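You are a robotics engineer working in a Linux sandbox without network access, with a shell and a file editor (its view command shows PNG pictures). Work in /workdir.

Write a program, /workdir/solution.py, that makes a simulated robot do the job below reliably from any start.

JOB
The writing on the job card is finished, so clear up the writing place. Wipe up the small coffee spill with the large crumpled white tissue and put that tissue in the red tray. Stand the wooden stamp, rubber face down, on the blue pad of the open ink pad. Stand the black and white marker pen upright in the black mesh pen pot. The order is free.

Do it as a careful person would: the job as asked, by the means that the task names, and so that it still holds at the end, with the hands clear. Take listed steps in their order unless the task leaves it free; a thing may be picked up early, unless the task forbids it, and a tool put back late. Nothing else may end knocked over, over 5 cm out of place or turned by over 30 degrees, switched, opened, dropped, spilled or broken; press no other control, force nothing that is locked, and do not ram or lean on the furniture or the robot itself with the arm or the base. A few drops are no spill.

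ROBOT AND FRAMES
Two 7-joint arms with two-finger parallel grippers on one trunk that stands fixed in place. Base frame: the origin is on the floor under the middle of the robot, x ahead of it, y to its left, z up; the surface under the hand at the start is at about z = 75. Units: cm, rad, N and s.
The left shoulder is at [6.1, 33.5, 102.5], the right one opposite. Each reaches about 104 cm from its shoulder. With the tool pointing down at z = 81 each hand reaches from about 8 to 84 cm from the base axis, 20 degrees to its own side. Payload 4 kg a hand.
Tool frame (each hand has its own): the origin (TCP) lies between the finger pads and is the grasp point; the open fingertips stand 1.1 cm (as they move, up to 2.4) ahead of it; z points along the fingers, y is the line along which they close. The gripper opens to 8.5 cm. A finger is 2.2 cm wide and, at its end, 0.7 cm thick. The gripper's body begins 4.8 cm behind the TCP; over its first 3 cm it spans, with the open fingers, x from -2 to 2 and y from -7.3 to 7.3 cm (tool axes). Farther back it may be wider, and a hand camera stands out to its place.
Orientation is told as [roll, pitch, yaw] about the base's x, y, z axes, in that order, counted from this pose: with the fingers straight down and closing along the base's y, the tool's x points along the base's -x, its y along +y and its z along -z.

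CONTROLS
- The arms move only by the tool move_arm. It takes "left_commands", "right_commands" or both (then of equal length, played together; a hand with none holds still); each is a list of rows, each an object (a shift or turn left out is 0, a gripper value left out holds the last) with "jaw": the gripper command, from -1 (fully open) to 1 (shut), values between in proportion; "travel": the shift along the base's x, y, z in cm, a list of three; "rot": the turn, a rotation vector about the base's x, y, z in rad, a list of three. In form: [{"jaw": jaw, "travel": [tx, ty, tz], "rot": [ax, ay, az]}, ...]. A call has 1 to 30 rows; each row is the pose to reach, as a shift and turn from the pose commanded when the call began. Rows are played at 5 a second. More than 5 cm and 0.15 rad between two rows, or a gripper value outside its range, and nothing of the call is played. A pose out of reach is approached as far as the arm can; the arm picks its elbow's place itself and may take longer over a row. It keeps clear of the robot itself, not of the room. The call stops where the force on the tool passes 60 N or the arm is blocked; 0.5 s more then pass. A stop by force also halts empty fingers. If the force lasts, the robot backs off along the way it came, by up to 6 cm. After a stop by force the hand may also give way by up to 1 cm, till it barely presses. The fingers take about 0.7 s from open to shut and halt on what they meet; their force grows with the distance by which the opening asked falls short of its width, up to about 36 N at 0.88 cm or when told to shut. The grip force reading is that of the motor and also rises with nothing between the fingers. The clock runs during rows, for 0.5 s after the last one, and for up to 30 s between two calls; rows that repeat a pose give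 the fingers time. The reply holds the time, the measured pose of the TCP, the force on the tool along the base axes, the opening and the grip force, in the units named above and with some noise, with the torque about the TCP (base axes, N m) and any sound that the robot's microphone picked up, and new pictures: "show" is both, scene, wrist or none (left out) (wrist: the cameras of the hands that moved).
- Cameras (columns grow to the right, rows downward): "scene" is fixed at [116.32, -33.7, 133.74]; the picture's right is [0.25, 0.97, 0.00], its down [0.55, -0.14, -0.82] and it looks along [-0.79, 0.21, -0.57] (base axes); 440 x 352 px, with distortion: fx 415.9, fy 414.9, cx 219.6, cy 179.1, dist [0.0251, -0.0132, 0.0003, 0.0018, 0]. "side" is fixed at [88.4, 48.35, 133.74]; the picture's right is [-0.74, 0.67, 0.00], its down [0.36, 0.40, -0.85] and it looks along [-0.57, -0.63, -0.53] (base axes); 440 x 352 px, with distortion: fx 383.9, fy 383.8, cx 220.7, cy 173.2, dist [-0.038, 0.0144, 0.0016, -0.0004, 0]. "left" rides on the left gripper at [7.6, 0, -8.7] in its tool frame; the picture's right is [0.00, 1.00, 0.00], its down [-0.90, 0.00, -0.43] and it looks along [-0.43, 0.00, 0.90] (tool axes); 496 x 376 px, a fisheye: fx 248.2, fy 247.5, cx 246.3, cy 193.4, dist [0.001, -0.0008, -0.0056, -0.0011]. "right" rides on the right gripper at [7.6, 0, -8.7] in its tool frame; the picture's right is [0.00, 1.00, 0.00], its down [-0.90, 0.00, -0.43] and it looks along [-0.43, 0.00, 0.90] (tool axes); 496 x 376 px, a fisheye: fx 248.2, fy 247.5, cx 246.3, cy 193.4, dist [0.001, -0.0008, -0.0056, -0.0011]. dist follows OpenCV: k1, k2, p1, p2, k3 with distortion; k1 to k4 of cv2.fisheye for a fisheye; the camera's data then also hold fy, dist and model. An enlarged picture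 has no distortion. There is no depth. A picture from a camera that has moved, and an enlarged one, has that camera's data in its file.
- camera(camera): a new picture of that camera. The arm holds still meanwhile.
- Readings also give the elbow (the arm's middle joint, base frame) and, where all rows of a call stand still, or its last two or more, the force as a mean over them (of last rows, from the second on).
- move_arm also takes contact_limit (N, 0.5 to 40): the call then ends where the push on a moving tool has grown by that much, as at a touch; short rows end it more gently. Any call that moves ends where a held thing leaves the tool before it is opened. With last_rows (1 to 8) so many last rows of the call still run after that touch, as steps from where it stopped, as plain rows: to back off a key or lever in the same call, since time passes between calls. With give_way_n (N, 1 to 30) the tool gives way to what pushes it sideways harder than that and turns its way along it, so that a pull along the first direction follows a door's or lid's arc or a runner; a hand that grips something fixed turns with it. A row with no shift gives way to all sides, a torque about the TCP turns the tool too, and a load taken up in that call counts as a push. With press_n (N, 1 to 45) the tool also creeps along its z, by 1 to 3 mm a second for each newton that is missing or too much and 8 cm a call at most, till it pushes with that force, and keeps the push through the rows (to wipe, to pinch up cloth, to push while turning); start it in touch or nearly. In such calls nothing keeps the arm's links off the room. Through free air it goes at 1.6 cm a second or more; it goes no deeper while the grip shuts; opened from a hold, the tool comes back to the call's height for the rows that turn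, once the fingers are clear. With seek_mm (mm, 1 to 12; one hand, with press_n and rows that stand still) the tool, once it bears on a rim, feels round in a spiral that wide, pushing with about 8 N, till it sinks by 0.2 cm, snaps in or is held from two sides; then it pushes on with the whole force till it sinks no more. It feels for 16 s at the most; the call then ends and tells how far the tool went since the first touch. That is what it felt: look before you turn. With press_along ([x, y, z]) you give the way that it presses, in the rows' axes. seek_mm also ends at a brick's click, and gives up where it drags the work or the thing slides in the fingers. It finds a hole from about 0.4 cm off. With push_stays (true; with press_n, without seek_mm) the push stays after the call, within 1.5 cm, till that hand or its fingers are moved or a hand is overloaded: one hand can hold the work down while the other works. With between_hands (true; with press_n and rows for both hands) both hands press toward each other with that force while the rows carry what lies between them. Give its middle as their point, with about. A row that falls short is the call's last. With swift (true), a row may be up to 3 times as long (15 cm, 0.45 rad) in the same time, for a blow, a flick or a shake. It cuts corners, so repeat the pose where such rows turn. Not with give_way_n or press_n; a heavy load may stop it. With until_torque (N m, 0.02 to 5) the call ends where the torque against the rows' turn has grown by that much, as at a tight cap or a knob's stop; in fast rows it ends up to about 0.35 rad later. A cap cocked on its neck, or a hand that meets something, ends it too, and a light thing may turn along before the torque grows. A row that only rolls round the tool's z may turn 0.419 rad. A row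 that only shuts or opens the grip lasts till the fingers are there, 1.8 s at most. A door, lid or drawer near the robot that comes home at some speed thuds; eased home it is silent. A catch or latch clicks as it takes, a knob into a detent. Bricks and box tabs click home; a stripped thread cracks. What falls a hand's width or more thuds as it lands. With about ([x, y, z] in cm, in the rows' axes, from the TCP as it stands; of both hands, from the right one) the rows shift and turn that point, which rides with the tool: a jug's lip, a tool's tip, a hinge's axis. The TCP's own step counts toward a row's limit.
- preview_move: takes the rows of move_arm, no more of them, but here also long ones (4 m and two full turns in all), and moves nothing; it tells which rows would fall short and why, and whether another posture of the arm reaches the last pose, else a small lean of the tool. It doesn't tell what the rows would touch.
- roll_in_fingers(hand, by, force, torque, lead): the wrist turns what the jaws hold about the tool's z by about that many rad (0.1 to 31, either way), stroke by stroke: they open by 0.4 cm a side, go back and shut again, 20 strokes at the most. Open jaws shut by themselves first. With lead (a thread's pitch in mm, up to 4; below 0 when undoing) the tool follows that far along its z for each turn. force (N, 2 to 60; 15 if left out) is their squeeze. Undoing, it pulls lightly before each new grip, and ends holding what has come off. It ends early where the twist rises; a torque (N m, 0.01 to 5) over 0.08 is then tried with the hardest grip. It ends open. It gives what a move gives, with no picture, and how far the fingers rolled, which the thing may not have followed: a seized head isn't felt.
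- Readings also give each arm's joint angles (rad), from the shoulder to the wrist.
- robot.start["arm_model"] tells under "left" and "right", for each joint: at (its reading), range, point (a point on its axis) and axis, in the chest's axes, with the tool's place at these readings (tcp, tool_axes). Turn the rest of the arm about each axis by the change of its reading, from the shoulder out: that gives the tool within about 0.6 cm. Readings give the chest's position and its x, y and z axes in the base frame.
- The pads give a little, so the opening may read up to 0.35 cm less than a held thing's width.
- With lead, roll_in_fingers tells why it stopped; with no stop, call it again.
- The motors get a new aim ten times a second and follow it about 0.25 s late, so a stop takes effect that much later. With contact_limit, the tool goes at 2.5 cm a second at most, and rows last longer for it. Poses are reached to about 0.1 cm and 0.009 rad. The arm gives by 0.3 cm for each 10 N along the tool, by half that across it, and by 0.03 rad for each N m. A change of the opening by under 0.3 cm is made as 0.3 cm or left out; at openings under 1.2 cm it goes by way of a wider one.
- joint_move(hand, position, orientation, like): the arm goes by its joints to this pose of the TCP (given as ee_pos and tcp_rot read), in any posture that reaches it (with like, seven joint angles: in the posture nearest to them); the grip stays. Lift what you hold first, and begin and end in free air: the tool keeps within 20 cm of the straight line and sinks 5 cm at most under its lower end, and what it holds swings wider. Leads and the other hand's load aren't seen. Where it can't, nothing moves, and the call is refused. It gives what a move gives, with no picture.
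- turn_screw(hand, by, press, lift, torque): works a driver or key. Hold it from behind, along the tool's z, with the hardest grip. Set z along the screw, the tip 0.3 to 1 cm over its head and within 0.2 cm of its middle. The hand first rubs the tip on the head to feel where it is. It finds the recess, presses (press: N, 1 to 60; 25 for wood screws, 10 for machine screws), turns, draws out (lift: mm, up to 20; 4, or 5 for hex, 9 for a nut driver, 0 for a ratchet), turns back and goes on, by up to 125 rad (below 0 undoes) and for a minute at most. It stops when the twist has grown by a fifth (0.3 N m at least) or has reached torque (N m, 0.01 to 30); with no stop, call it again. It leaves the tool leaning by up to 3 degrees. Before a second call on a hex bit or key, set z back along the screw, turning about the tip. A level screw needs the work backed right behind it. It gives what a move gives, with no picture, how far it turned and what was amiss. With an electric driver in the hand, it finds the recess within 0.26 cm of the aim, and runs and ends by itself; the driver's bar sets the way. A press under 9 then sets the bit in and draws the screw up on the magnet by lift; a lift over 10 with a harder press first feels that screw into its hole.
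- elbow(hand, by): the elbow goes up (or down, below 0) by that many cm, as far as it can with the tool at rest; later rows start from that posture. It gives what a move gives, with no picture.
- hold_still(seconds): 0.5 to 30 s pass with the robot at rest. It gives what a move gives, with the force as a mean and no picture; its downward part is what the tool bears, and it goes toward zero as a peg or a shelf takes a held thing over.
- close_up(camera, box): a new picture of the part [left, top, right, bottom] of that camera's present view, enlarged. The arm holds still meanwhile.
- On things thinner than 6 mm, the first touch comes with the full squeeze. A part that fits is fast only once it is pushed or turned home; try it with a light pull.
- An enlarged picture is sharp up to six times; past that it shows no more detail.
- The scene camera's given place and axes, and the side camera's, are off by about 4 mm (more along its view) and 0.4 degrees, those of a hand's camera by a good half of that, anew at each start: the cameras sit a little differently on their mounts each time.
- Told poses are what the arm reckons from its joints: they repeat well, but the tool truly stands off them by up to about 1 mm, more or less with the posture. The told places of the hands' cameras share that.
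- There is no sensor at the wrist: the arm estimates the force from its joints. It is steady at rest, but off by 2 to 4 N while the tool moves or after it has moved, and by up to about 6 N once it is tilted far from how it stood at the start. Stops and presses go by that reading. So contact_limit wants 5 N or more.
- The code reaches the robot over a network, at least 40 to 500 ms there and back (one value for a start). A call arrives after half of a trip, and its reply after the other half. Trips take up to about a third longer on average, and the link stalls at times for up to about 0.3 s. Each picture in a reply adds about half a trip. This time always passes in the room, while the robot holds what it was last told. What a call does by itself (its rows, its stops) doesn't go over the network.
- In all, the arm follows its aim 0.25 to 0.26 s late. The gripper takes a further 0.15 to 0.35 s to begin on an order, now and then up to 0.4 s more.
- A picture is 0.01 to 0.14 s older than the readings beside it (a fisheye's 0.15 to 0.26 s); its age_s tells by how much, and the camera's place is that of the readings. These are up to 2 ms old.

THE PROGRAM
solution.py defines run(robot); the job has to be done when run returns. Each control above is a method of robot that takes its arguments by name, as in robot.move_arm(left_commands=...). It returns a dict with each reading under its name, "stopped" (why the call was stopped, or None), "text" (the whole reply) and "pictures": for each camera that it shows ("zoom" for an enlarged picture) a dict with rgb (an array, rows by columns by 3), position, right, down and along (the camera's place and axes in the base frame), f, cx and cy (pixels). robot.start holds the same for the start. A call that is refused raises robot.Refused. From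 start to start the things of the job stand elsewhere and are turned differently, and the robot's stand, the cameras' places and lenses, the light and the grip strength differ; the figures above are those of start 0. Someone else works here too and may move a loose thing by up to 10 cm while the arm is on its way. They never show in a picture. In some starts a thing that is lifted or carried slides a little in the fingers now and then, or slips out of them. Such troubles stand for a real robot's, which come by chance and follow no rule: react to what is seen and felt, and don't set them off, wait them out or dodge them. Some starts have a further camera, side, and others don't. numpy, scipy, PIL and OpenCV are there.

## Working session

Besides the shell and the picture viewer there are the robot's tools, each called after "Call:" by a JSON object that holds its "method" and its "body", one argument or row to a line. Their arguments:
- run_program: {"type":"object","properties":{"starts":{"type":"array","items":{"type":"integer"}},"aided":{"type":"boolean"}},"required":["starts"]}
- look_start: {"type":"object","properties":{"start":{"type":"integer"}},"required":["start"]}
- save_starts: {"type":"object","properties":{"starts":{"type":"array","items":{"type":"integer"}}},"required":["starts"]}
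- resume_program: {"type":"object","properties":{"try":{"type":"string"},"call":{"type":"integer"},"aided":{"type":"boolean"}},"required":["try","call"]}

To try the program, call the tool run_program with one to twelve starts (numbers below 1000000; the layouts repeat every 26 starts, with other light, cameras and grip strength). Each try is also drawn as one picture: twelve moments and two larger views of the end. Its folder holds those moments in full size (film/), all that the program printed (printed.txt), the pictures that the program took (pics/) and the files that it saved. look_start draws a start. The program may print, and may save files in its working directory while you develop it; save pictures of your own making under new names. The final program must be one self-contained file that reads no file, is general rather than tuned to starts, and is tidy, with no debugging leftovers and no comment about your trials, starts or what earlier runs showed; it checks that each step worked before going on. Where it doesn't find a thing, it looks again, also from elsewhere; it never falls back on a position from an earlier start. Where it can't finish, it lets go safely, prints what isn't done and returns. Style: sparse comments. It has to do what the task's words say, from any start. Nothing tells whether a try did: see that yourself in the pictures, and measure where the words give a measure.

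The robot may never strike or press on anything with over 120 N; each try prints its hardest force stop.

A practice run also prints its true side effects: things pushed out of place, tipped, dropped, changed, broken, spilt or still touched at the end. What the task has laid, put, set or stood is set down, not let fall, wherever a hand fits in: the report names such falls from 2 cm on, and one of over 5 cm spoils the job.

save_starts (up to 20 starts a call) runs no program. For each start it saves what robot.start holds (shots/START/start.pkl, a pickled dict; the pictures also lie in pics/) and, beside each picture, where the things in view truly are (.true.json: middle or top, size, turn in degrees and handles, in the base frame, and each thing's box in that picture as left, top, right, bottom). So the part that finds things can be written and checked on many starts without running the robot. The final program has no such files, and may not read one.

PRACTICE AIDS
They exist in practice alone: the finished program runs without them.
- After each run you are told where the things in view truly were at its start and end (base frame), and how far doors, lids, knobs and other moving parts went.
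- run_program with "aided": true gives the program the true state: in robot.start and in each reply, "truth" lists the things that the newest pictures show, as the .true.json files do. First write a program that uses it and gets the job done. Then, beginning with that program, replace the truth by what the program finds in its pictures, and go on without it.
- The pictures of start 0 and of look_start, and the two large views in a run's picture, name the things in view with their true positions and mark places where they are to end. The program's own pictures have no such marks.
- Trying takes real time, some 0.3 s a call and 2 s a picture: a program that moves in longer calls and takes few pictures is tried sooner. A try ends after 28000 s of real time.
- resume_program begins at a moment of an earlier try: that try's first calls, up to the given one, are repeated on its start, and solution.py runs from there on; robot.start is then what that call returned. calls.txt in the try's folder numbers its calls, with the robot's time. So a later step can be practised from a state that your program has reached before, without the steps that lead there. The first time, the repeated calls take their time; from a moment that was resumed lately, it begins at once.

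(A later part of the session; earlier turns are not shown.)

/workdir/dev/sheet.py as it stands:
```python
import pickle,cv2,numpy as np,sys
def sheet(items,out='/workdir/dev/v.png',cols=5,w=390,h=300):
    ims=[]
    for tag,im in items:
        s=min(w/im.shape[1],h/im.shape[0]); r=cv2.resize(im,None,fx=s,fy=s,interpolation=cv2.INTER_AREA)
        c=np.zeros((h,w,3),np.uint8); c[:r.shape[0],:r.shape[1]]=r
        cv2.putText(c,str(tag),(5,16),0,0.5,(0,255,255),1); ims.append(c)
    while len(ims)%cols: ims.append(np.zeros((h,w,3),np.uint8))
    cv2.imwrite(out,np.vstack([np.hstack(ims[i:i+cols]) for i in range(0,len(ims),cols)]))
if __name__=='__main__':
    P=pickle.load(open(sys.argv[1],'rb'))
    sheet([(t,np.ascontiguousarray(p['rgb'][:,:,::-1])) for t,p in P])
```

```bash
cd /workdir/dev && cat p3.py
```

```text
# ---------------------------------------------------------------- the job

YAWS = np.radians(np.arange(-270, 61, 15))
STATIONS = np.array([[42, -40, 114, -0.3, 0], [56, -14, 112, 0, 0], [38, 4, 114, 0, 0],
                     [30, -18, 110, -0.6, 0], [60, -42, 112, -0.6, 0], [48, -20, 114, -1.6, 0], [50, 6, 110, 0.3, -0.25]])
ELBOW_OUT = [-0.9, 0.6, -1.4, 1.4, 0.6, 1.6, 2.2]
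BODIES = {"stamp": [(x, y, 1.2, 1.5) for x in (-2, 0, 2) for y in (-0.7, 0.7)] + [(0, 0, 3.6, 1.3), (0, 0, STAMP_KNOB, 1.9)],
          "marker": [(0, 0, z, 1.15) for z in np.arange(0.6, MARKER_LENGTH, 1.0)],
          "tissue": [(x, 0, 0.8 + 0.3 * x, 2.0) for x in (-5, -3, -1, 1, 3)]}
HELD_WIDTHS = {"stamp": (1.2, 3.8), "marker": (1.2, 2.3), "tissue": (0.08, 3.0)}
# From where a target is seen past the load: beyond it, aside and above.
STANDOFFS = {"stamp": (6, 0, 4), "marker": (-4, 0, POT_RIM - POT_FLOOR + 2.5), "tissue": (2, 10, 11)}
MARKER_FREE, MARKER_GRIP = 10.9, np.array([-0.6, 0.0, 1.9])


@dataclass
class Hold:
    """A way to hold a thing: the pose it is taken at, and its foot and axes in the tool frame."""
    name: str
    pose: np.ndarray
    foot: np.ndarray
    attitude: np.ndarray
    awkward: float = 0.0
    cap_out: bool = True

    @classmethod
    def of(cls, name, pose, foot, attitude, **more):
        tool = axes(pose).T
        return cls(name, pose, tool @ (foot - pose[:3]), tool @ attitude, **more)

    def spheres(self):
        body = np.array(BODIES[self.name], float)
        return np.c_[self.foot + body[:, :3] @ self.attitude.T, body[:, 3]]

    def standing(self, target):
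        """Hand poses that stand the thing on the target, each with its awkwardness."""
        pitch = np.arctan2(self.attitude[0, 2], -self.attitude[2, 2])
        length = turn(0, pitch) @ DOWN @ self.attitude[:, 0]
        aligned = wrap(target.yaw - np.arctan2(length[1], length[0]), np.pi) - np.pi * np.arange(3)
        leans = (0, -0.25, 0.25, -0.45, 0.45) if self.name == "tissue" else (0,)
        twisting = 0 if self.name == "marker" else 4
        return [(15 * abs(lean) + twisting * abs(wrap(yaw - aligned[0], np.pi)) + 0.4 * abs(yaw - self.pose[3]),
                 pose_at(target.at, yaw, pitch + lean, self.foot))
                for yaw in (aligned if self.name == "stamp" else YAWS) for lean in leans]


def both_ways(yaw):
    return wrap(yaw) - np.array([0, 2 * np.pi])


def stamp_holds(stamp):
    attitude = turn(stamp.yaw) @ STAMP_RESTS[stamp.lying][0]
    foot = stamp.at - STAMP_KNOB * attitude[:, 2]
    if stamp.lying:
        grips = [(yaw, pitch) for pitch in np.radians([45, 35, -20, -30]) for yaw in both_ways(stamp.yaw + np.pi * (pitch > 0))]
        return [Hold.of("stamp", pose_at(stamp.at, yaw, pitch, (-0.2 * np.sign(pitch), 0, 1.2)), foot, attitude,
                        awkward=3 * abs(pitch - np.pi / 4)) for yaw, pitch in grips]
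    return [Hold.of("stamp", pose_at(stamp.at, yaw, pitch, (0, 0, 0.1)), foot, attitude, awkward=20 * abs(pitch) + 0.3 * abs(yaw + 0.6))
            for yaw in YAWS for pitch in np.radians([0, -14, 14, -26, 26])]


def marker_holds(marker):
    """Slanted grips near either end, so that pitching the hand stands the marker up."""
    holds = []
    for cap_out in (True, False):
        outward = marker.yaw + np.pi * (not cap_out)
        foot = marker.at + MARKER_LENGTH / 2 * heading(outward)
        holds += [Hold.of("marker", pose_at(foot - MARKER_FREE * heading(outward), yaw, pitch, MARKER_GRIP), foot,
                          turn(outward, -np.pi / 2), awkward=12 * (np.pi / 4 - pitch), cap_out=cap_out)
                  for yaw in both_ways(outward + np.pi) for pitch in np.radians([45, 35, 25])]
    return holds


def within(thing, size, points, margin=0.0):
    return (np.abs(thing.local(points))[..., :2] < np.array(size) / 2 - margin).all(-1)


def tissue_holds(tissue, tray):
    """Slanted grips near either end: the rest then hangs below the fingers like a mop, and doesn't wind round them."""
    ahead = max(0.0, tissue.size[0] / 2 - 2.3)
    foot = np.array([0.6 * ahead, 0, 3.2 + 0.375 * ahead])
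    holds = []
    for yaw in wrap(tissue.yaw, np.pi) - np.pi * np.arange(2):
        for twist in (0, -0.3, 0.3):
            tips = tissue.at + ahead * heading(yaw) - 0.45 * UP
            sweep = tips + box_corners((-2, 0, 2), (-3.2, 0, 3.2), (0,)) @ turn(yaw + twist).T
            on_wall = tray is not None and within(tray, TRAY_SIZE, sweep, -0.5).any() and not within(tray, TRAY_SIZE, sweep, 0.7).all()
            if on_wall:
                tips[2] = TRAY_RIM + 0.7
            holds += [Hold("tissue", pose_at(tips, yaw + twist, pitch, (0, 0, 2.4)), foot, DOWN,
                           awkward=8 * abs(twist) + 12 * (np.pi / 6 - pitch) + 10 * on_wall) for pitch in np.radians([30, 15, 0])]
    return holds


class Job:
    def __init__(self, robot):
        self.robot = robot
        self.arm = Arm(robot, "right")
        self.room = Room()
        self.things = {}
        self.hold = None
        self.soaked = self.wiped = False

    # Seeing

    def find(self, name, views, near=None):
        if name == "stamp":
            return find_stamp(views, near, self.ground)
        if name == "tissue":
            return find_tissue(views, near, self.things.get("card"), "soaked" if self.soaked else "pale")
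        return {"pad": find_pad, "pot": find_pot, "tray": find_tray, "card": find_card,
                "marker": find_marker, "spill": find_spill}[name](views, near)

    def ground(self, point):
        pad = self.things.get("pad")
        return PAD_TOP if pad and within(pad, PAD_SIZE, point, -1) else TABLE

    def prepare(self):
        """Parks the left arm and surveys the table."""
        start, left = self.robot.start, Arm(self.robot, "left")
        views = [View(start["pictures"][arm.side], arm.pose, arm.width) for arm in (left, self.arm)]
        for view in views + [View(start["pictures"][name]) for name in ("scene", "side") if name in start["pictures"]]:
            self.room.carve(view)
        with suppress(Setback):
            left.move(np.r_[left.pose[:2], 112, 0, 0], np.array([38, 52, 112, 0.9, 0]))
        with suppress(Setback):
            self.unwind()
        for station in STATIONS[:3]:
            with suppress(Setback):
                views.append(self.travel(station))
        for name in ("pad", "pot", "tray", "card", "stamp", "marker", "tissue", "spill"):
            self.things[name] = self.find(name, views[-3:])
        for x, y, radius, _ in self.posts():
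            self.room.forget((x, y), radius + 3)
        if self.things["tray"]:
            self.room.forget(self.things["tray"].at, 7.5)

    def search(self, name):
        """Looks where the thing was last seen, then all over the table."""
        last, views = self.things.pop(name, None), []
        if last:
            with suppress(OutOfReach):
                self.things[name] = self.find(name, [self.past_load(self.travel(self.vantage(last.at, 2, 27)))], last.at)
        for station in STATIONS:
            if self.things.get(name):
                break
            with suppress(OutOfReach):
                views.append(self.past_load(self.travel(station)))
            if len(views) > 1:
                self.things[name] = self.find(name, views[-2:])
        if not self.things.get(name):
            raise Setback(f"the {name} is not to be seen")
        return self.things[name]

    def known(self, name):
        return self.things.get(name) or self.search(name)

    def vantage(self, point, beyond, height):
        """A pose to look at a place from, the TCP that far beyond it and above the table."""
        poses = [pose_at([*point[:2], TABLE], yaw, pitch, (beyond, 0, height)) for yaw in YAWS for pitch in (0, -0.2, 0.2, -0.4, 0.4)]
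        return min(poses, key=lambda pose: self.cost(pose, True) + abs(pose[3] - self.arm.pose[3]) + 15 * abs(pose[4]))

    def past_load(self, view):
        if self.hold:
            view.hide(self.hold.spheres())
        return view

    # Moving

    def posts(self):
        """The tall loose things, as x, y, radius and top."""
        pot, stamp = self.things.get("pot"), self.things.get("stamp")
        posts = [(*pot.at[:2], POT_RADIUS + 0.3, POT_RIM), (*pot.at[:2], 2.5, POT_FLOOR + MARKER_LENGTH)] if pot else []
        if stamp and not stamp.lying:
            posts.append((*stamp.at[:2], 1.8, stamp.at[2] + STAMP_HEIGHT - STAMP_KNOB))
        return posts

    def cost(self, pose, passing=False, load=None):
        """How cramped the hand is at a pose. Fingers and load count only in passing, and then get more room."""
        spheres, load = hand_spheres(self.arm.width if passing else 5.0, passing), load or self.hold
        if passing and load:
            spheres = np.r_[spheres, load.spheres()]
        centres = pose[:3] + spheres[:, :3] @ axes(pose).T
        gaps = np.minimum(self.room.gaps(centres) + 0.5, centres[:, 2] - TABLE)
        for x, y, radius, top in self.posts():
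            beside = np.hypot(centres[:, 0] - x, centres[:, 1] - y) - radius - 5 * passing
            gaps = np.minimum(gaps, np.hypot(np.maximum(beside, 0), np.maximum(centres[:, 2] - top, 0)))
        return float((np.maximum(0, 3 - gaps + spheres[:, 3]) ** 2).sum() + self.arm.strain(pose))

    def travel(self, goal, width=None):
        """Goes to a pose by the lowest free way and returns the view from there."""
        start = self.arm.pose

        def route(level):
            return [np.r_[pose[:2], max(level, pose[2]), pose[3:]] for pose in (start, goal)]

        def cost(level):
            first, second = route(level)
            return 0.3 * level + sum(self.cost(pose, True) for pose in between(first, [second], 4, 0.25))
        if apart(start, goal) < 3 and np.abs(goal - start)[3:].max() < 0.3:
            way = []
        else:
            way = route(min(np.arange(min(start[2], goal[2]), TABLE + 40, 2.0), key=cost))
        view = self.arm.move(*way, goal, stride=3.0 if self.hold else 4.5, width=width, look=True)
        self.room.carve(view)
        return view

    def rise(self, height, stride=2.0):
        self.arm.move(shifted(self.arm.pose, height * UP), stride=stride)

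    def unwind(self):
        """Rises and takes the posture that all moves are planned from."""
        with suppress(OutOfReach):
            self.arm.move(np.r_[self.arm.pose[:2], 110, self.arm.pose[3:]])
        self.arm.take_posture(STATIONS[0], ELBOW_OUT)

    def first_in_reach(self, options):
        """Of options (cost, choice, poses), the cheapest choice whose poses the arm reaches."""
        for _, choice, poses in sorted(options, key=lambda option: option[0])[:16]:
            if self.arm.can_reach(poses):
                return choice
        raise OutOfReach("no pose for the next step is in reach")

    def places(self, hold, target):
        """The options for setting a thing down, as poses: to look from, over the target, to let go at."""
        beyond, aside, above = STANDOFFS[hold.name]
        options = []
        for awkward, pose in hold.standing(target):
            over = shifted(pose, above * UP)
            standoffs = [shifted(over, turn(pose[3]) @ (beyond, side, 0)) for side in {-aside, aside}]
            cost, standoff = min(((self.cost(way, aside > 0, hold), way) for way in standoffs), key=lambda pair: pair[0])
            poses = [standoff, over, pose]
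            options.append((awkward + cost + self.cost(pose) + self.arm.strain(over), poses, poses))
        return sorted(options, key=lambda option: option[0])

    def choose_hold(self, holds, target):
        cost = lambda hold: hold.awkward + self.cost(hold.pose) + self.arm.strain(shifted(hold.pose, 11 * UP))
        return self.first_in_reach([(cost(hold) + more, hold, [shifted(hold.pose, up * UP) for up in (11, 0, 11)] + poses)
                                    for hold in sorted(holds, key=cost)[:40] for more, _, poses in self.places(hold, target)[:4]])

    # Taking and setting down

    def take(self, name, holds_of, target, opening):
        """Nears a thing by stages, starting over when it has moved, then grips and lifts it."""
        for _ in range(5):
            target_place, thing = self.known(target), self.known(name)
            self.things[name] = None
            hold = self.choose_hold(holds_of(thing), target_place)
            self.things[name] = thing
            for height in (11, 4.5):
                seen = self.find(name, [self.travel(shifted(hold.pose, height * UP), opening)], self.things[name].at)
                if not seen:
                    self.search(name)
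                    break
                self.things[name], planned = seen, hold.pose
                hold = min(holds_of(seen), key=lambda other: np.abs(other.pose - planned)[3:].sum())
                if apart(hold.pose, planned) > 2 or np.abs(hold.pose - planned)[3:].max() > 0.3:
                    break
            else:
                break
        else:
            raise Setback(f"the {name} could not be pinned down")
        self.arm.move(np.r_[hold.pose[:2], self.arm.pose[2], hold.pose[3:]], stride=1.5)
        if self.arm.feel(hold.pose) > 0.5:
            raise Setback(f"the hand met something on its way to the {name}")
        self.arm.grip(0)
        self.hold = hold
        self.check_hold()
        self.rise(3, 1.0)
        self.check_hold()
        self.things[name] = None

    def check_hold(self):
        low, high = HELD_WIDTHS[self.hold.name]
        if not low < self.arm.width < high:
            raise Setback(f"the {self.hold.name} is not in the fingers")

    def measure_hold(self, view):
        """Follows a stamp or marker that has slid in the fingers."""
        self.check_hold()
        hold, place, tool = self.hold, view.pose[:3], axes(view.pose)
        if hold.name == "stamp":
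            knob = hold.foot + STAMP_KNOB * hold.attitude[:, 2]
            knob, attitude, score = held_stamp(view, place + tool @ knob, tool @ hold.attitude)
            if score > 0.6:
                hold.foot, hold.attitude = tool.T @ (knob - STAMP_KNOB * attitude[:, 2] - place), tool.T @ attitude
        elif hold.name == "marker":
            angle, tip, score = held_marker(view, MARKER_GRIP, MARKER_FREE, hold.cap_out)
            if score > 1.5:
                hold.foot, hold.attitude = tip, turn(0, np.pi + angle)

    def bring(self, target):
        """Carries the load to beside the target, looks at both and moves over it; returns the pose that sets it down."""
        for _ in range(5):
            try:
                standoff, over, planned = self.first_in_reach(self.places(self.hold, self.known(target)))
            except OutOfReach:
                self.unwind()
                self.search(target)
                raise Setback(f"the {target} is out of reach") from None
            view = self.travel(standoff)
            self.measure_hold(view)
            seen = self.find(target, [self.past_load(view)], self.things[target].at)
            if not seen:
                self.search(target)
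                continue
            self.things[target] = seen
            place = min((pose for _, pose in self.hold.standing(seen)), key=lambda pose: np.abs(pose - planned)[3:].sum())
            if apart(place, planned) < 2.5 and np.abs(place - planned)[3:].max() < 0.13:
                self.arm.move(place + over - planned, stride=2.0)
                return place
        raise Setback(f"the {target} could not be pinned down")

    def set_down(self, place, opening):
        """Lowers the load till it stands, lets go and draws back."""
        slack = 2.5
        left = self.arm.feel(shifted(place, -slack * UP), limit=5)
        self.check_hold()
        if left > slack + 1.5:
            self.rise(3)
            raise Setback(f"the {self.hold.name} met something on its way down")
        self.let_go(opening)

    def let_go(self, opening):
        self.arm.grip(opening)
        self.hold = None
        self.arm.move(shifted(self.arm.pose, -7 * axes(self.arm.pose)[:, 2]), stride=1.2)

    def recover(self, setback):
        """After a setback: up and away, and open if the load is gone."""
        self.arm.play([self.arm.pose] * 2)
        if self.hold and not HELD_WIDTHS[self.hold.name][0] < self.arm.width < HELD_WIDTHS[self.hold.name][1]:
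            name, self.hold = self.hold.name, None
            self.things[name] = Thing(np.r_[self.arm.pose[:2], TABLE])
            self.arm.grip(5.0)
            self.rise(6)
            self.search(name)
        elif isinstance(setback, OutOfReach):
            self.unwind()
        elif self.arm.pose[2] < TABLE + 20:
            self.rise(5)

    def put_back(self):
        """Sets the load down where it was taken."""
        self.travel(shifted(self.hold.pose, 6 * UP))
        self.arm.feel(shifted(self.hold.pose, -0.5 * UP))
        self.let_go(6.0)

    # The stamp

    def place_stamp(self):
        if not self.hold:
            self.take("stamp", stamp_holds, "pad", 7.0)
        self.set_down(self.bring("pad"), 7.0)
        self.things["stamp"] = Thing(self.things["pad"].at + STAMP_KNOB * UP)

    def stamp_is_on_pad(self):
        view = self.travel(self.vantage(self.known("pad").at, 3, 20))
        view.maps["blue"] = np.maximum(view.maps["blue"], cv2.dilate(view.maps["wood"], np.ones((5, 5))))
        pad = self.things["pad"] = self.find("pad", [view], self.things["pad"].at) or self.things["pad"]
        stamp = self.things["stamp"] = self.find("stamp", [view], pad.at)
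        if not stamp or stamp.lying:
            return False
        return within(pad, PAD_SIZE, stamp.at + box_corners((-3, 3), (-1.6, 1.6), (0,)) @ turn(stamp.yaw).T, -0.2).all()

    # The marker

    def place_marker(self):
        if not self.hold:
            self.take("marker", marker_holds, "pot", 4.2)
        self.set_down(self.bring("pot"), 4.0)

    def marker_is_in_pot(self):
        view = self.travel(self.vantage(self.known("pot").at, 0, 26))
        pot = self.things["pot"] = self.find("pot", [view], self.things["pot"].at) or self.things["pot"]
        grid = Grid.around(pot.at, 3.4, 0.1)
        inside = np.hypot(grid.x - pot.at[0], grid.y - pot.at[1]) < 3.4
        return (plan_view([view], "pale", grid, POT_RIM, 0) * inside).sum() * grid.step ** 2 > 1.5

    # The spill and the tissue

    def wipe_and_bin(self):
        if not self.soaked:
            self.search("spill")
        if not self.hold:
            self.take("tissue", lambda tissue: tissue_holds(tissue, self.things.get("tray")), "tray" if self.wiped else "spill", 5.0)
        if not self.wiped:
            self.wipe()
        self.arm.feel(self.bring("tray"))
        self.check_hold()
        self.arm.grip(4.0)
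        self.hold = None
        self.things["tissue"] = Thing(self.things["tray"].at + 1.4 * UP)
        with suppress(Setback):
            self.shed()

    def wipe(self):
        """Rubs the tissue over the spill, a little lower each time, till the table looks clean."""
        spill, foot = self.things["spill"], self.hold.foot.copy()
        yaw = min(YAWS, key=lambda yaw: abs(yaw - self.arm.pose[3]) + sum(
            self.cost(pose_at(spill.at + beyond * heading(yaw), yaw, 0, foot)) for beyond in (-3, 3)))
        along, across = heading(yaw), heading(yaw + np.pi / 2)
        phases = np.linspace(0, 2 * np.pi, 31)[1:, None]
        aim = spill.at
        for count in range(7):
            centre = pose_at(aim, yaw, 0, foot)
            self.travel(shifted(centre, 5 * UP))
            self.check_hold()
            self.soaked = True
            self.arm.move(centre, stride=1.5)
            for length, width in ((2.5, 2.0), (1.0, 1.5), (2.0, 3.0)):
                self.arm.must_play([shifted(centre, shift) for shift in length * np.sin(2 * phases) * along + width * np.sin(3 * phases) * across])
            self.hold.foot = foot.copy()
            foot[2] = max(foot[2] - 0.4, 2.7)
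            self.rise(5, 2.0)
            aim = self.find_stain(yaw, 0.1 + 0.2 * count ** 1.5)
            if aim is None:
                self.wiped = True
                return
        raise Setback("the spill does not come off")

    def find_stain(self, yaw, allowed):
        """Where coffee is left, if anywhere. Glare can hide a drop, so it looks from two sides."""
        spill = self.things["spill"]
        for side in (-9, 9):
            poses = [np.r_[spill.at + turn(yaw) @ (2, side, height), yaw, 0] for height in (14, 18, 22)]
            view = self.travel(min(poses, key=lambda pose: pose[2] + self.cost(pose, True)))
            area, worst, seen = stain_left(self.past_load(view), spill.at)
            if area > allowed or seen < 0.7:
                return worst
        return None

    def shed(self):
        """Draws the open hand off the tissue. If that clings to a finger, stirs it off on the tray's floor."""
        tray, pose = self.things["tray"], self.arm.pose
        floor = pose_at(tray.at + 0.55 * UP, pose[3], pose[4], (0, 0, 2.3))
        over = shifted(floor, 5.5 * UP)
        ways = [(abs(bearing) + 2 * up, shifted(over, 7 * heading(pose[3] + bearing) + up * UP))
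                for bearing in (0, -0.7, 0.7, -1.4, 1.4) for up in (0, 4)]
        away = min(ways, key=lambda way: way[0] + self.cost(way[1], True))[1]
        phases = np.linspace(0, 4 * np.pi, 17)[1:]
        stir = [shifted(floor, turn(tray.yaw) @ (2.5 * np.sin(phase), 0.7 * np.sin(2 * phase), 0)) for phase in phases]
        for _ in range(4):
            risen = np.r_[self.arm.pose[:2], over[2:]]
            if tissue_in_tray(self.arm.move(risen, away, stride=1.5, look=True), tray):
                return
            self.arm.move(shifted(away, 2 * UP), shifted(over, 2 * UP), stride=2.0)
            self.arm.feel(floor)
            self.arm.must_play(stir, 2 + 1.5 * np.cos(phases))

    def tissue_is_in_tray(self):
        view = self.travel(self.vantage(self.known("tray").at, 3, 16))
        tray = self.things["tray"] = self.find("tray", [view], self.things["tray"].at) or self.things["tray"]
        if tissue_in_tray(view, tray):
            return True
        self.things["tissue"] = self.find("tissue", [view], tray.at)
        return False

    # The whole

    def attempt(self, work, is_done, done=False):
        """Works till the check passes. What counts as done already is only checked first."""
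        for _ in range(6):
            try:
                if not done:
                    work()
                    done = True
                if is_done():
                    return True
                done = False
            except Setback as setback:
                print("Setback:", setback)
                with suppress(Setback):
                    self.recover(setback)
        for release in (self.put_back, lambda: self.let_go(6.0)):
            with suppress(Setback):
                if self.hold:
                    release()
        return False

    def marker_first(self):
        """Whether the stamp would be more in the way of the marker's grip on its pad than where it is."""
        stamp, pad, marker = (self.things.get(name) for name in ("stamp", "pad", "marker"))
        if not (stamp and pad and marker):
            return False
        costs = []
        for self.things["stamp"] in (Thing(pad.at + STAMP_KNOB * UP), stamp):
            costs.append(min(hold.awkward + self.cost(hold.pose) for hold in marker_holds(marker)))
        return costs[0] > costs[1] + 0.5

    def run(self):
        self.prepare()
        tasks = [("the stamp is not on the ink pad", self.place_stamp, self.stamp_is_on_pad),
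                 ("the marker is not in the pen pot", self.place_marker, self.marker_is_in_pot)]
        if self.marker_first():
            tasks.reverse()
        tasks.append(("the tissue is not in the tray", self.wipe_and_bin, self.tissue_is_in_tray))
        done = [self.attempt(work, is_done) for _, work, is_done in tasks]
        done[:2] = [was and self.attempt(work, is_done, was) for was, (_, work, is_done) in zip(done, tasks[:2])]
        with suppress(Setback):
            self.arm.move(np.r_[self.arm.pose[:2], max(self.arm.pose[2], TABLE + 22), self.arm.pose[3:]])
        return [task[0] for task, was in zip(tasks, done) if not was] + ["the spill is not wiped up"] * (not self.wiped)


def run(robot):
    undone = Job(robot).run()
    print("Not done: " + "; ".join(undone) if undone else "The writing place is cleared.")
```

```bash
cd /workdir/dev && cat wrap.py && cat rp.py && ls ../runs | tail -20 && ls ../runs/024_start8
```

```text
# ================= dev wrapper
import pickle, time, traceback
LOG = []
NAMES = {'pad': ('ink pad', 'top'), 'tray': ('red reject tray', 'centre'), 'pot': ('pen pot', 'centre'), 'marker': ('marker pen', 'centre'),
         'tissue': ('large crumpled tissue', 'centre'), 'stamp': ('rubber stamp', 'centre')}
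STATE = {'truth': [], 'clock': 0, 'seen': {}}
def truth_of(name):
    if name not in NAMES: return None
    n, k = NAMES[name]
    for t in STATE['truth']:
        if t['name'] == n and k in t: return t
def say(*a):
    with open('log.txt', 'a') as f: _print(f"[{STATE['clock']:.0f}|{STATE.get('n',0)}]", *a, file=f)
_print = print
def print(*a):
    say('PRINT', *a); _print(*[str(x)[:70] for x in a])
def fmt(v, d=1): return '(' + ','.join(f'{x:.{d}f}' for x in v) + ')'
class Proxy:
    def __init__(s, robot):
        s._r = robot; s.start = robot.start; s.Refused = robot.Refused
        STATE['truth'] = robot.start.get('truth', [])
    def __getattr__(s, name):
        f = getattr(s._r, name)
        def call(**kw):
            STATE['n'] = STATE.get('n', 0) + 1
            if STATE['clock'] > 420 or (STATE.get('t0') and STATE['clock'] - STATE['t0'] > 170): raise RuntimeError('dev time limit')
            if STATE.get('job') and STATE['job'].soaked: STATE.setdefault('t0', STATE['clock'])
            r = f(**kw)
            STATE['clock'] = r.get('clock', STATE['clock'])
            if r.get('truth'):
                STATE['truth'] = r['truth']
                for nm in NAMES:
                    t = truth_of(nm)
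                    if t:
                        c = np.array(t[NAMES[nm][1]]); o = STATE['seen'].get(nm)
                        held = STATE.get('job') and STATE['job'].hold and STATE['job'].hold.name == nm
                        if o is not None and not held and apart(c, o) > 1: say('  TRUTH moved', nm, fmt(o), '->', fmt(c), 'tilt', t.get('tilt'), 'tcp', r.get('right_ee_pos'))
                        STATE['seen'][nm] = None if held else c
            if name == 'move_arm' and r['stopped'] and 'as was asked' not in r['stopped']: say('  stop:', r['stopped'][:80], r['right_ee_pos'], r['right_contact_force'], r['right_gripper_width'])
            if name in ('move_arm', 'joint_move'):
                with open('moves.txt', 'a') as g: _print(STATE['n'], r['clock'], len(kw.get('right_commands', [])), r['right_ee_pos'], r['right_tcp_rot'], r['right_joint angles'], r['right_elbow'], r['right_contact_force'], r['right_gripper_width'], r['right_gripper_force'], '|', ' / '.join(l for l in r['text'].split('\n') if not l.startswith(('left_', 'right_', 'chest', 'clock', 'truth')))[:300], file=g)
            if name == 'preview_move' and 'fall short' in r['text']: say('  preview:', r['text'].split('(', 1)[1][:60])
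            return r
        return call
def patch():
    oview = Arm._view
    def _view(s, reply):
        j = STATE.get('job')
        LOG.append(dict(position=reply['pictures'][s.side]['position'], pose=s.pose, width=s.width, truth=STATE['truth'], n=STATE.get('n'),
                        hold=None if not (j and j.hold) else dict(j.hold.__dict__)))
        return oview(s, reply)
    Arm._view = _view
    ofind = Job.find
    def find(s, name, views, near=None):
        r = ofind(s, name, views, near); t = truth_of(name)
        e = ''
        if r and t:
            e = 'err ' + fmt(r.at[:2] - np.array(t[NAMES[name][1]])[:2]) + (f" {wrap(np.degrees(r.yaw) - t['yaw'], 180):.0f}d" if 'yaw' in t and name != 'pot' else '')
        say('find', name, r and f'{fmt(r.at)} y{np.degrees(r.yaw):.0f} s{r.score:.2f} {r.lying} {fmt(r.size) if r.size[0] else ""}', e)
        return r
    Job.find = find
    ofirst = Job.first_in_reach
    def first(s, options):
        o = ofirst(s, options); c = min((x for x in options if x[1] is o), key=lambda x: x[0])
        say('plan', f'{c[0]:.1f}', *[fmt(p[:3], 0) + fmt(np.degrees(p[3:]), 0) for p in ([c[2][1], c[2][-1]] if len(c[2]) > 3 else c[2][-1:])]); return o
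    Job.first_in_reach = first
    omeasure = Job.measure_hold
    def measure(s, view):
        omeasure(s, view); h = s.hold; R = axes(view.pose); t = truth_of(h.name)
        say('held', h.name, 'w', s.arm.width, 'foot', fmt(view.pose[:3] + R @ h.foot), f'tilt {np.degrees(np.arccos((R @ h.attitude)[2, 2])):.0f}',
            t and f"T {t['centre']} tilt {t.get('tilt')} foot {t.get('foot_top_z')}")
    Job.measure_hold = measure
    for nm in ('stamp_is_on_pad', 'marker_is_in_pot', 'tissue_is_in_tray', 'marker_first'):
        def make(f, nm):
            def g(s):
                r = f(s); t = truth_of(nm.split('_')[0]); say('CHECK', nm, r, t and {k: t[k] for k in ('centre', 'tilt', 'yaw') if k in t}); return r
            return g
        setattr(Job, nm, make(getattr(Job, nm), nm))
    ogrip = Arm.grip
    def grip(s, w):
        r = ogrip(s, w); say('grip', w, '->', r, 'at', fmt(s.pose[:3], 2)); return r
    Arm.grip = grip
    global stain_left
    ostain = stain_left
    def stain_left(view, centre):
        r = ostain(view, centre); say('stain', f'{r[0]:.2f}', fmt(r[1]), f'{r[2]:.2f}'); return r
    global tissue_in_tray
    otray = tissue_in_tray
    def tissue_in_tray(view, tray):
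        r = otray(view, tray); t = truth_of('tissue'); say('in tray?', r, t and (t['centre'], 'local', fmt(tray.local(t['centre'])), 'top', t['top_z'])); return r
    oinit = Job.__init__
    def init(s, robot):
        oinit(s, robot); STATE['job'] = s
    Job.__init__ = init
_run = run
def run(robot):
    patch()
    if 'tissue' in SKIP:
        Job.wipe_and_bin = lambda s: None
        Job.tissue_is_in_tray = lambda s: True
    if 'rigid' in SKIP:
        Job.place_stamp = Job.place_marker = lambda s: None
        Job.stamp_is_on_pad = Job.marker_is_in_pot = lambda s: True
    try:
        _run(Proxy(robot))
    except Exception:
        say(traceback.format_exc()); _print('CRASH')
    pickle.dump(dict(log=LOG, solid=np.packbits(STATE['job'].room.solid), shape=STATE['job'].room.solid.shape), open('log.pkl', 'wb'))
import glob,json,pickle,sys
exec(open('/workdir/dev/p1.py').read()+open('/workdir/dev/p2.py').read()+open('/workdir/dev/p3.py').read())
from sheet import sheet
def load(f):
    c=json.load(open(f[:-4]+'.json')); c={k:(np.array(v) if isinstance(v,list) else v) for k,v in c.items()}
    c['rgb']=cv2.imread(f)[:,:,::-1].copy(); return c
def rundir(r): return r if str(r).startswith('/') else glob.glob(f'/workdir/runs/{int(r):03d}_*')[0] if isinstance(r,int) else '/workdir/runs/%03d_start%s'%(int(r.split('_')[0]),r.split('_')[1])
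def views(r):
    d=rundir(r); L=pickle.load(open(d+'/log.pkl','rb'))['log']; out=[]
    fs=sorted(glob.glob(d+'/pics/*_right.png'))[1:]; k=0
    for e in L:
        while k<len(fs) and np.linalg.norm(np.array(json.load(open(fs[k][:-4]+'.json'))['position'])-e['position'])>0.03: k+=1
        if k>=len(fs): break
        v=View(load(fs[k]),e['pose'],e['width']); v.log=e; v.n=e['n']; v.file=fs[k]; out.append(v); k+=1
    return out
def startviews(r):
    d=rundir(r); out=[]
    for n in ('left','right','scene','side'):
        f=d+f'/pics/000_{n}.png'
        if not glob.glob(f): continue
        c=load(f)
        out.append(View(c,np.r_[c['position']+[7.58,0,-8.73],0,0],8.5) if n in('left','right') else View(c))
    return out
def bgr(v): return np.ascontiguousarray(v.camera['rgb'][:,:,::-1])
def tr(v,name,key='centre'):
    for t in v.log['truth']:
        if t['name']==name and key in t: return t
def heightmap(room):
    h=room.solid.sum(2); im=cv2.applyColorMap((h*9).clip(0,255).astype(np.uint8),cv2.COLORMAP_JET)
    return cv2.resize(im,None,fx=5,fy=5,interpolation=cv2.INTER_NEAREST)

def allruns(first=9): return [d for d in sorted(glob.glob('/workdir/runs/*')) if int(d.split('/')[-1][:3])>=first and glob.glob(d+'/log.pkl')]
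def picview(f,width):
    c=load(f); R=np.array([c['right'],c['down'],c['along']]).T@np.linalg.inv(np.array([[0,1,0],[-.9,0,-.43],[-.43,0,.9]]).T)
    _,pitch,yaw=Rotation.from_matrix(R@DOWN).as_euler('xyz')
    return View(c,np.r_[c['position']-R@[7.58,0,-8.73],yaw,pitch],width)
class FakeRobot:
    def __init__(s,n): s.start=pickle.load(open(f'/workdir/shots/{n}/start.pkl','rb'))
def fakejob(r):
    d=rundir(r); j=Job(FakeRobot(int(d.split('start')[1]))); L=pickle.load(open(d+'/log.pkl','rb'))
    j.room.solid=np.unpackbits(L['solid'])[:np.prod(L['shape'])].reshape(L['shape']).astype(bool); return j
010_start7
010_start9
011_start7
012_start2
012_start24
012_start7
013_start3
014_start3
015_start3
016_start3
017_start3
018_start3
019_start3
020_start9
021_start3
022_start3
023_start9
024_start21
024_start35
024_start8
calls.txt
film
film.png
log.pkl
log.txt
moves.txt
pics
printed.txt
solution.py
```

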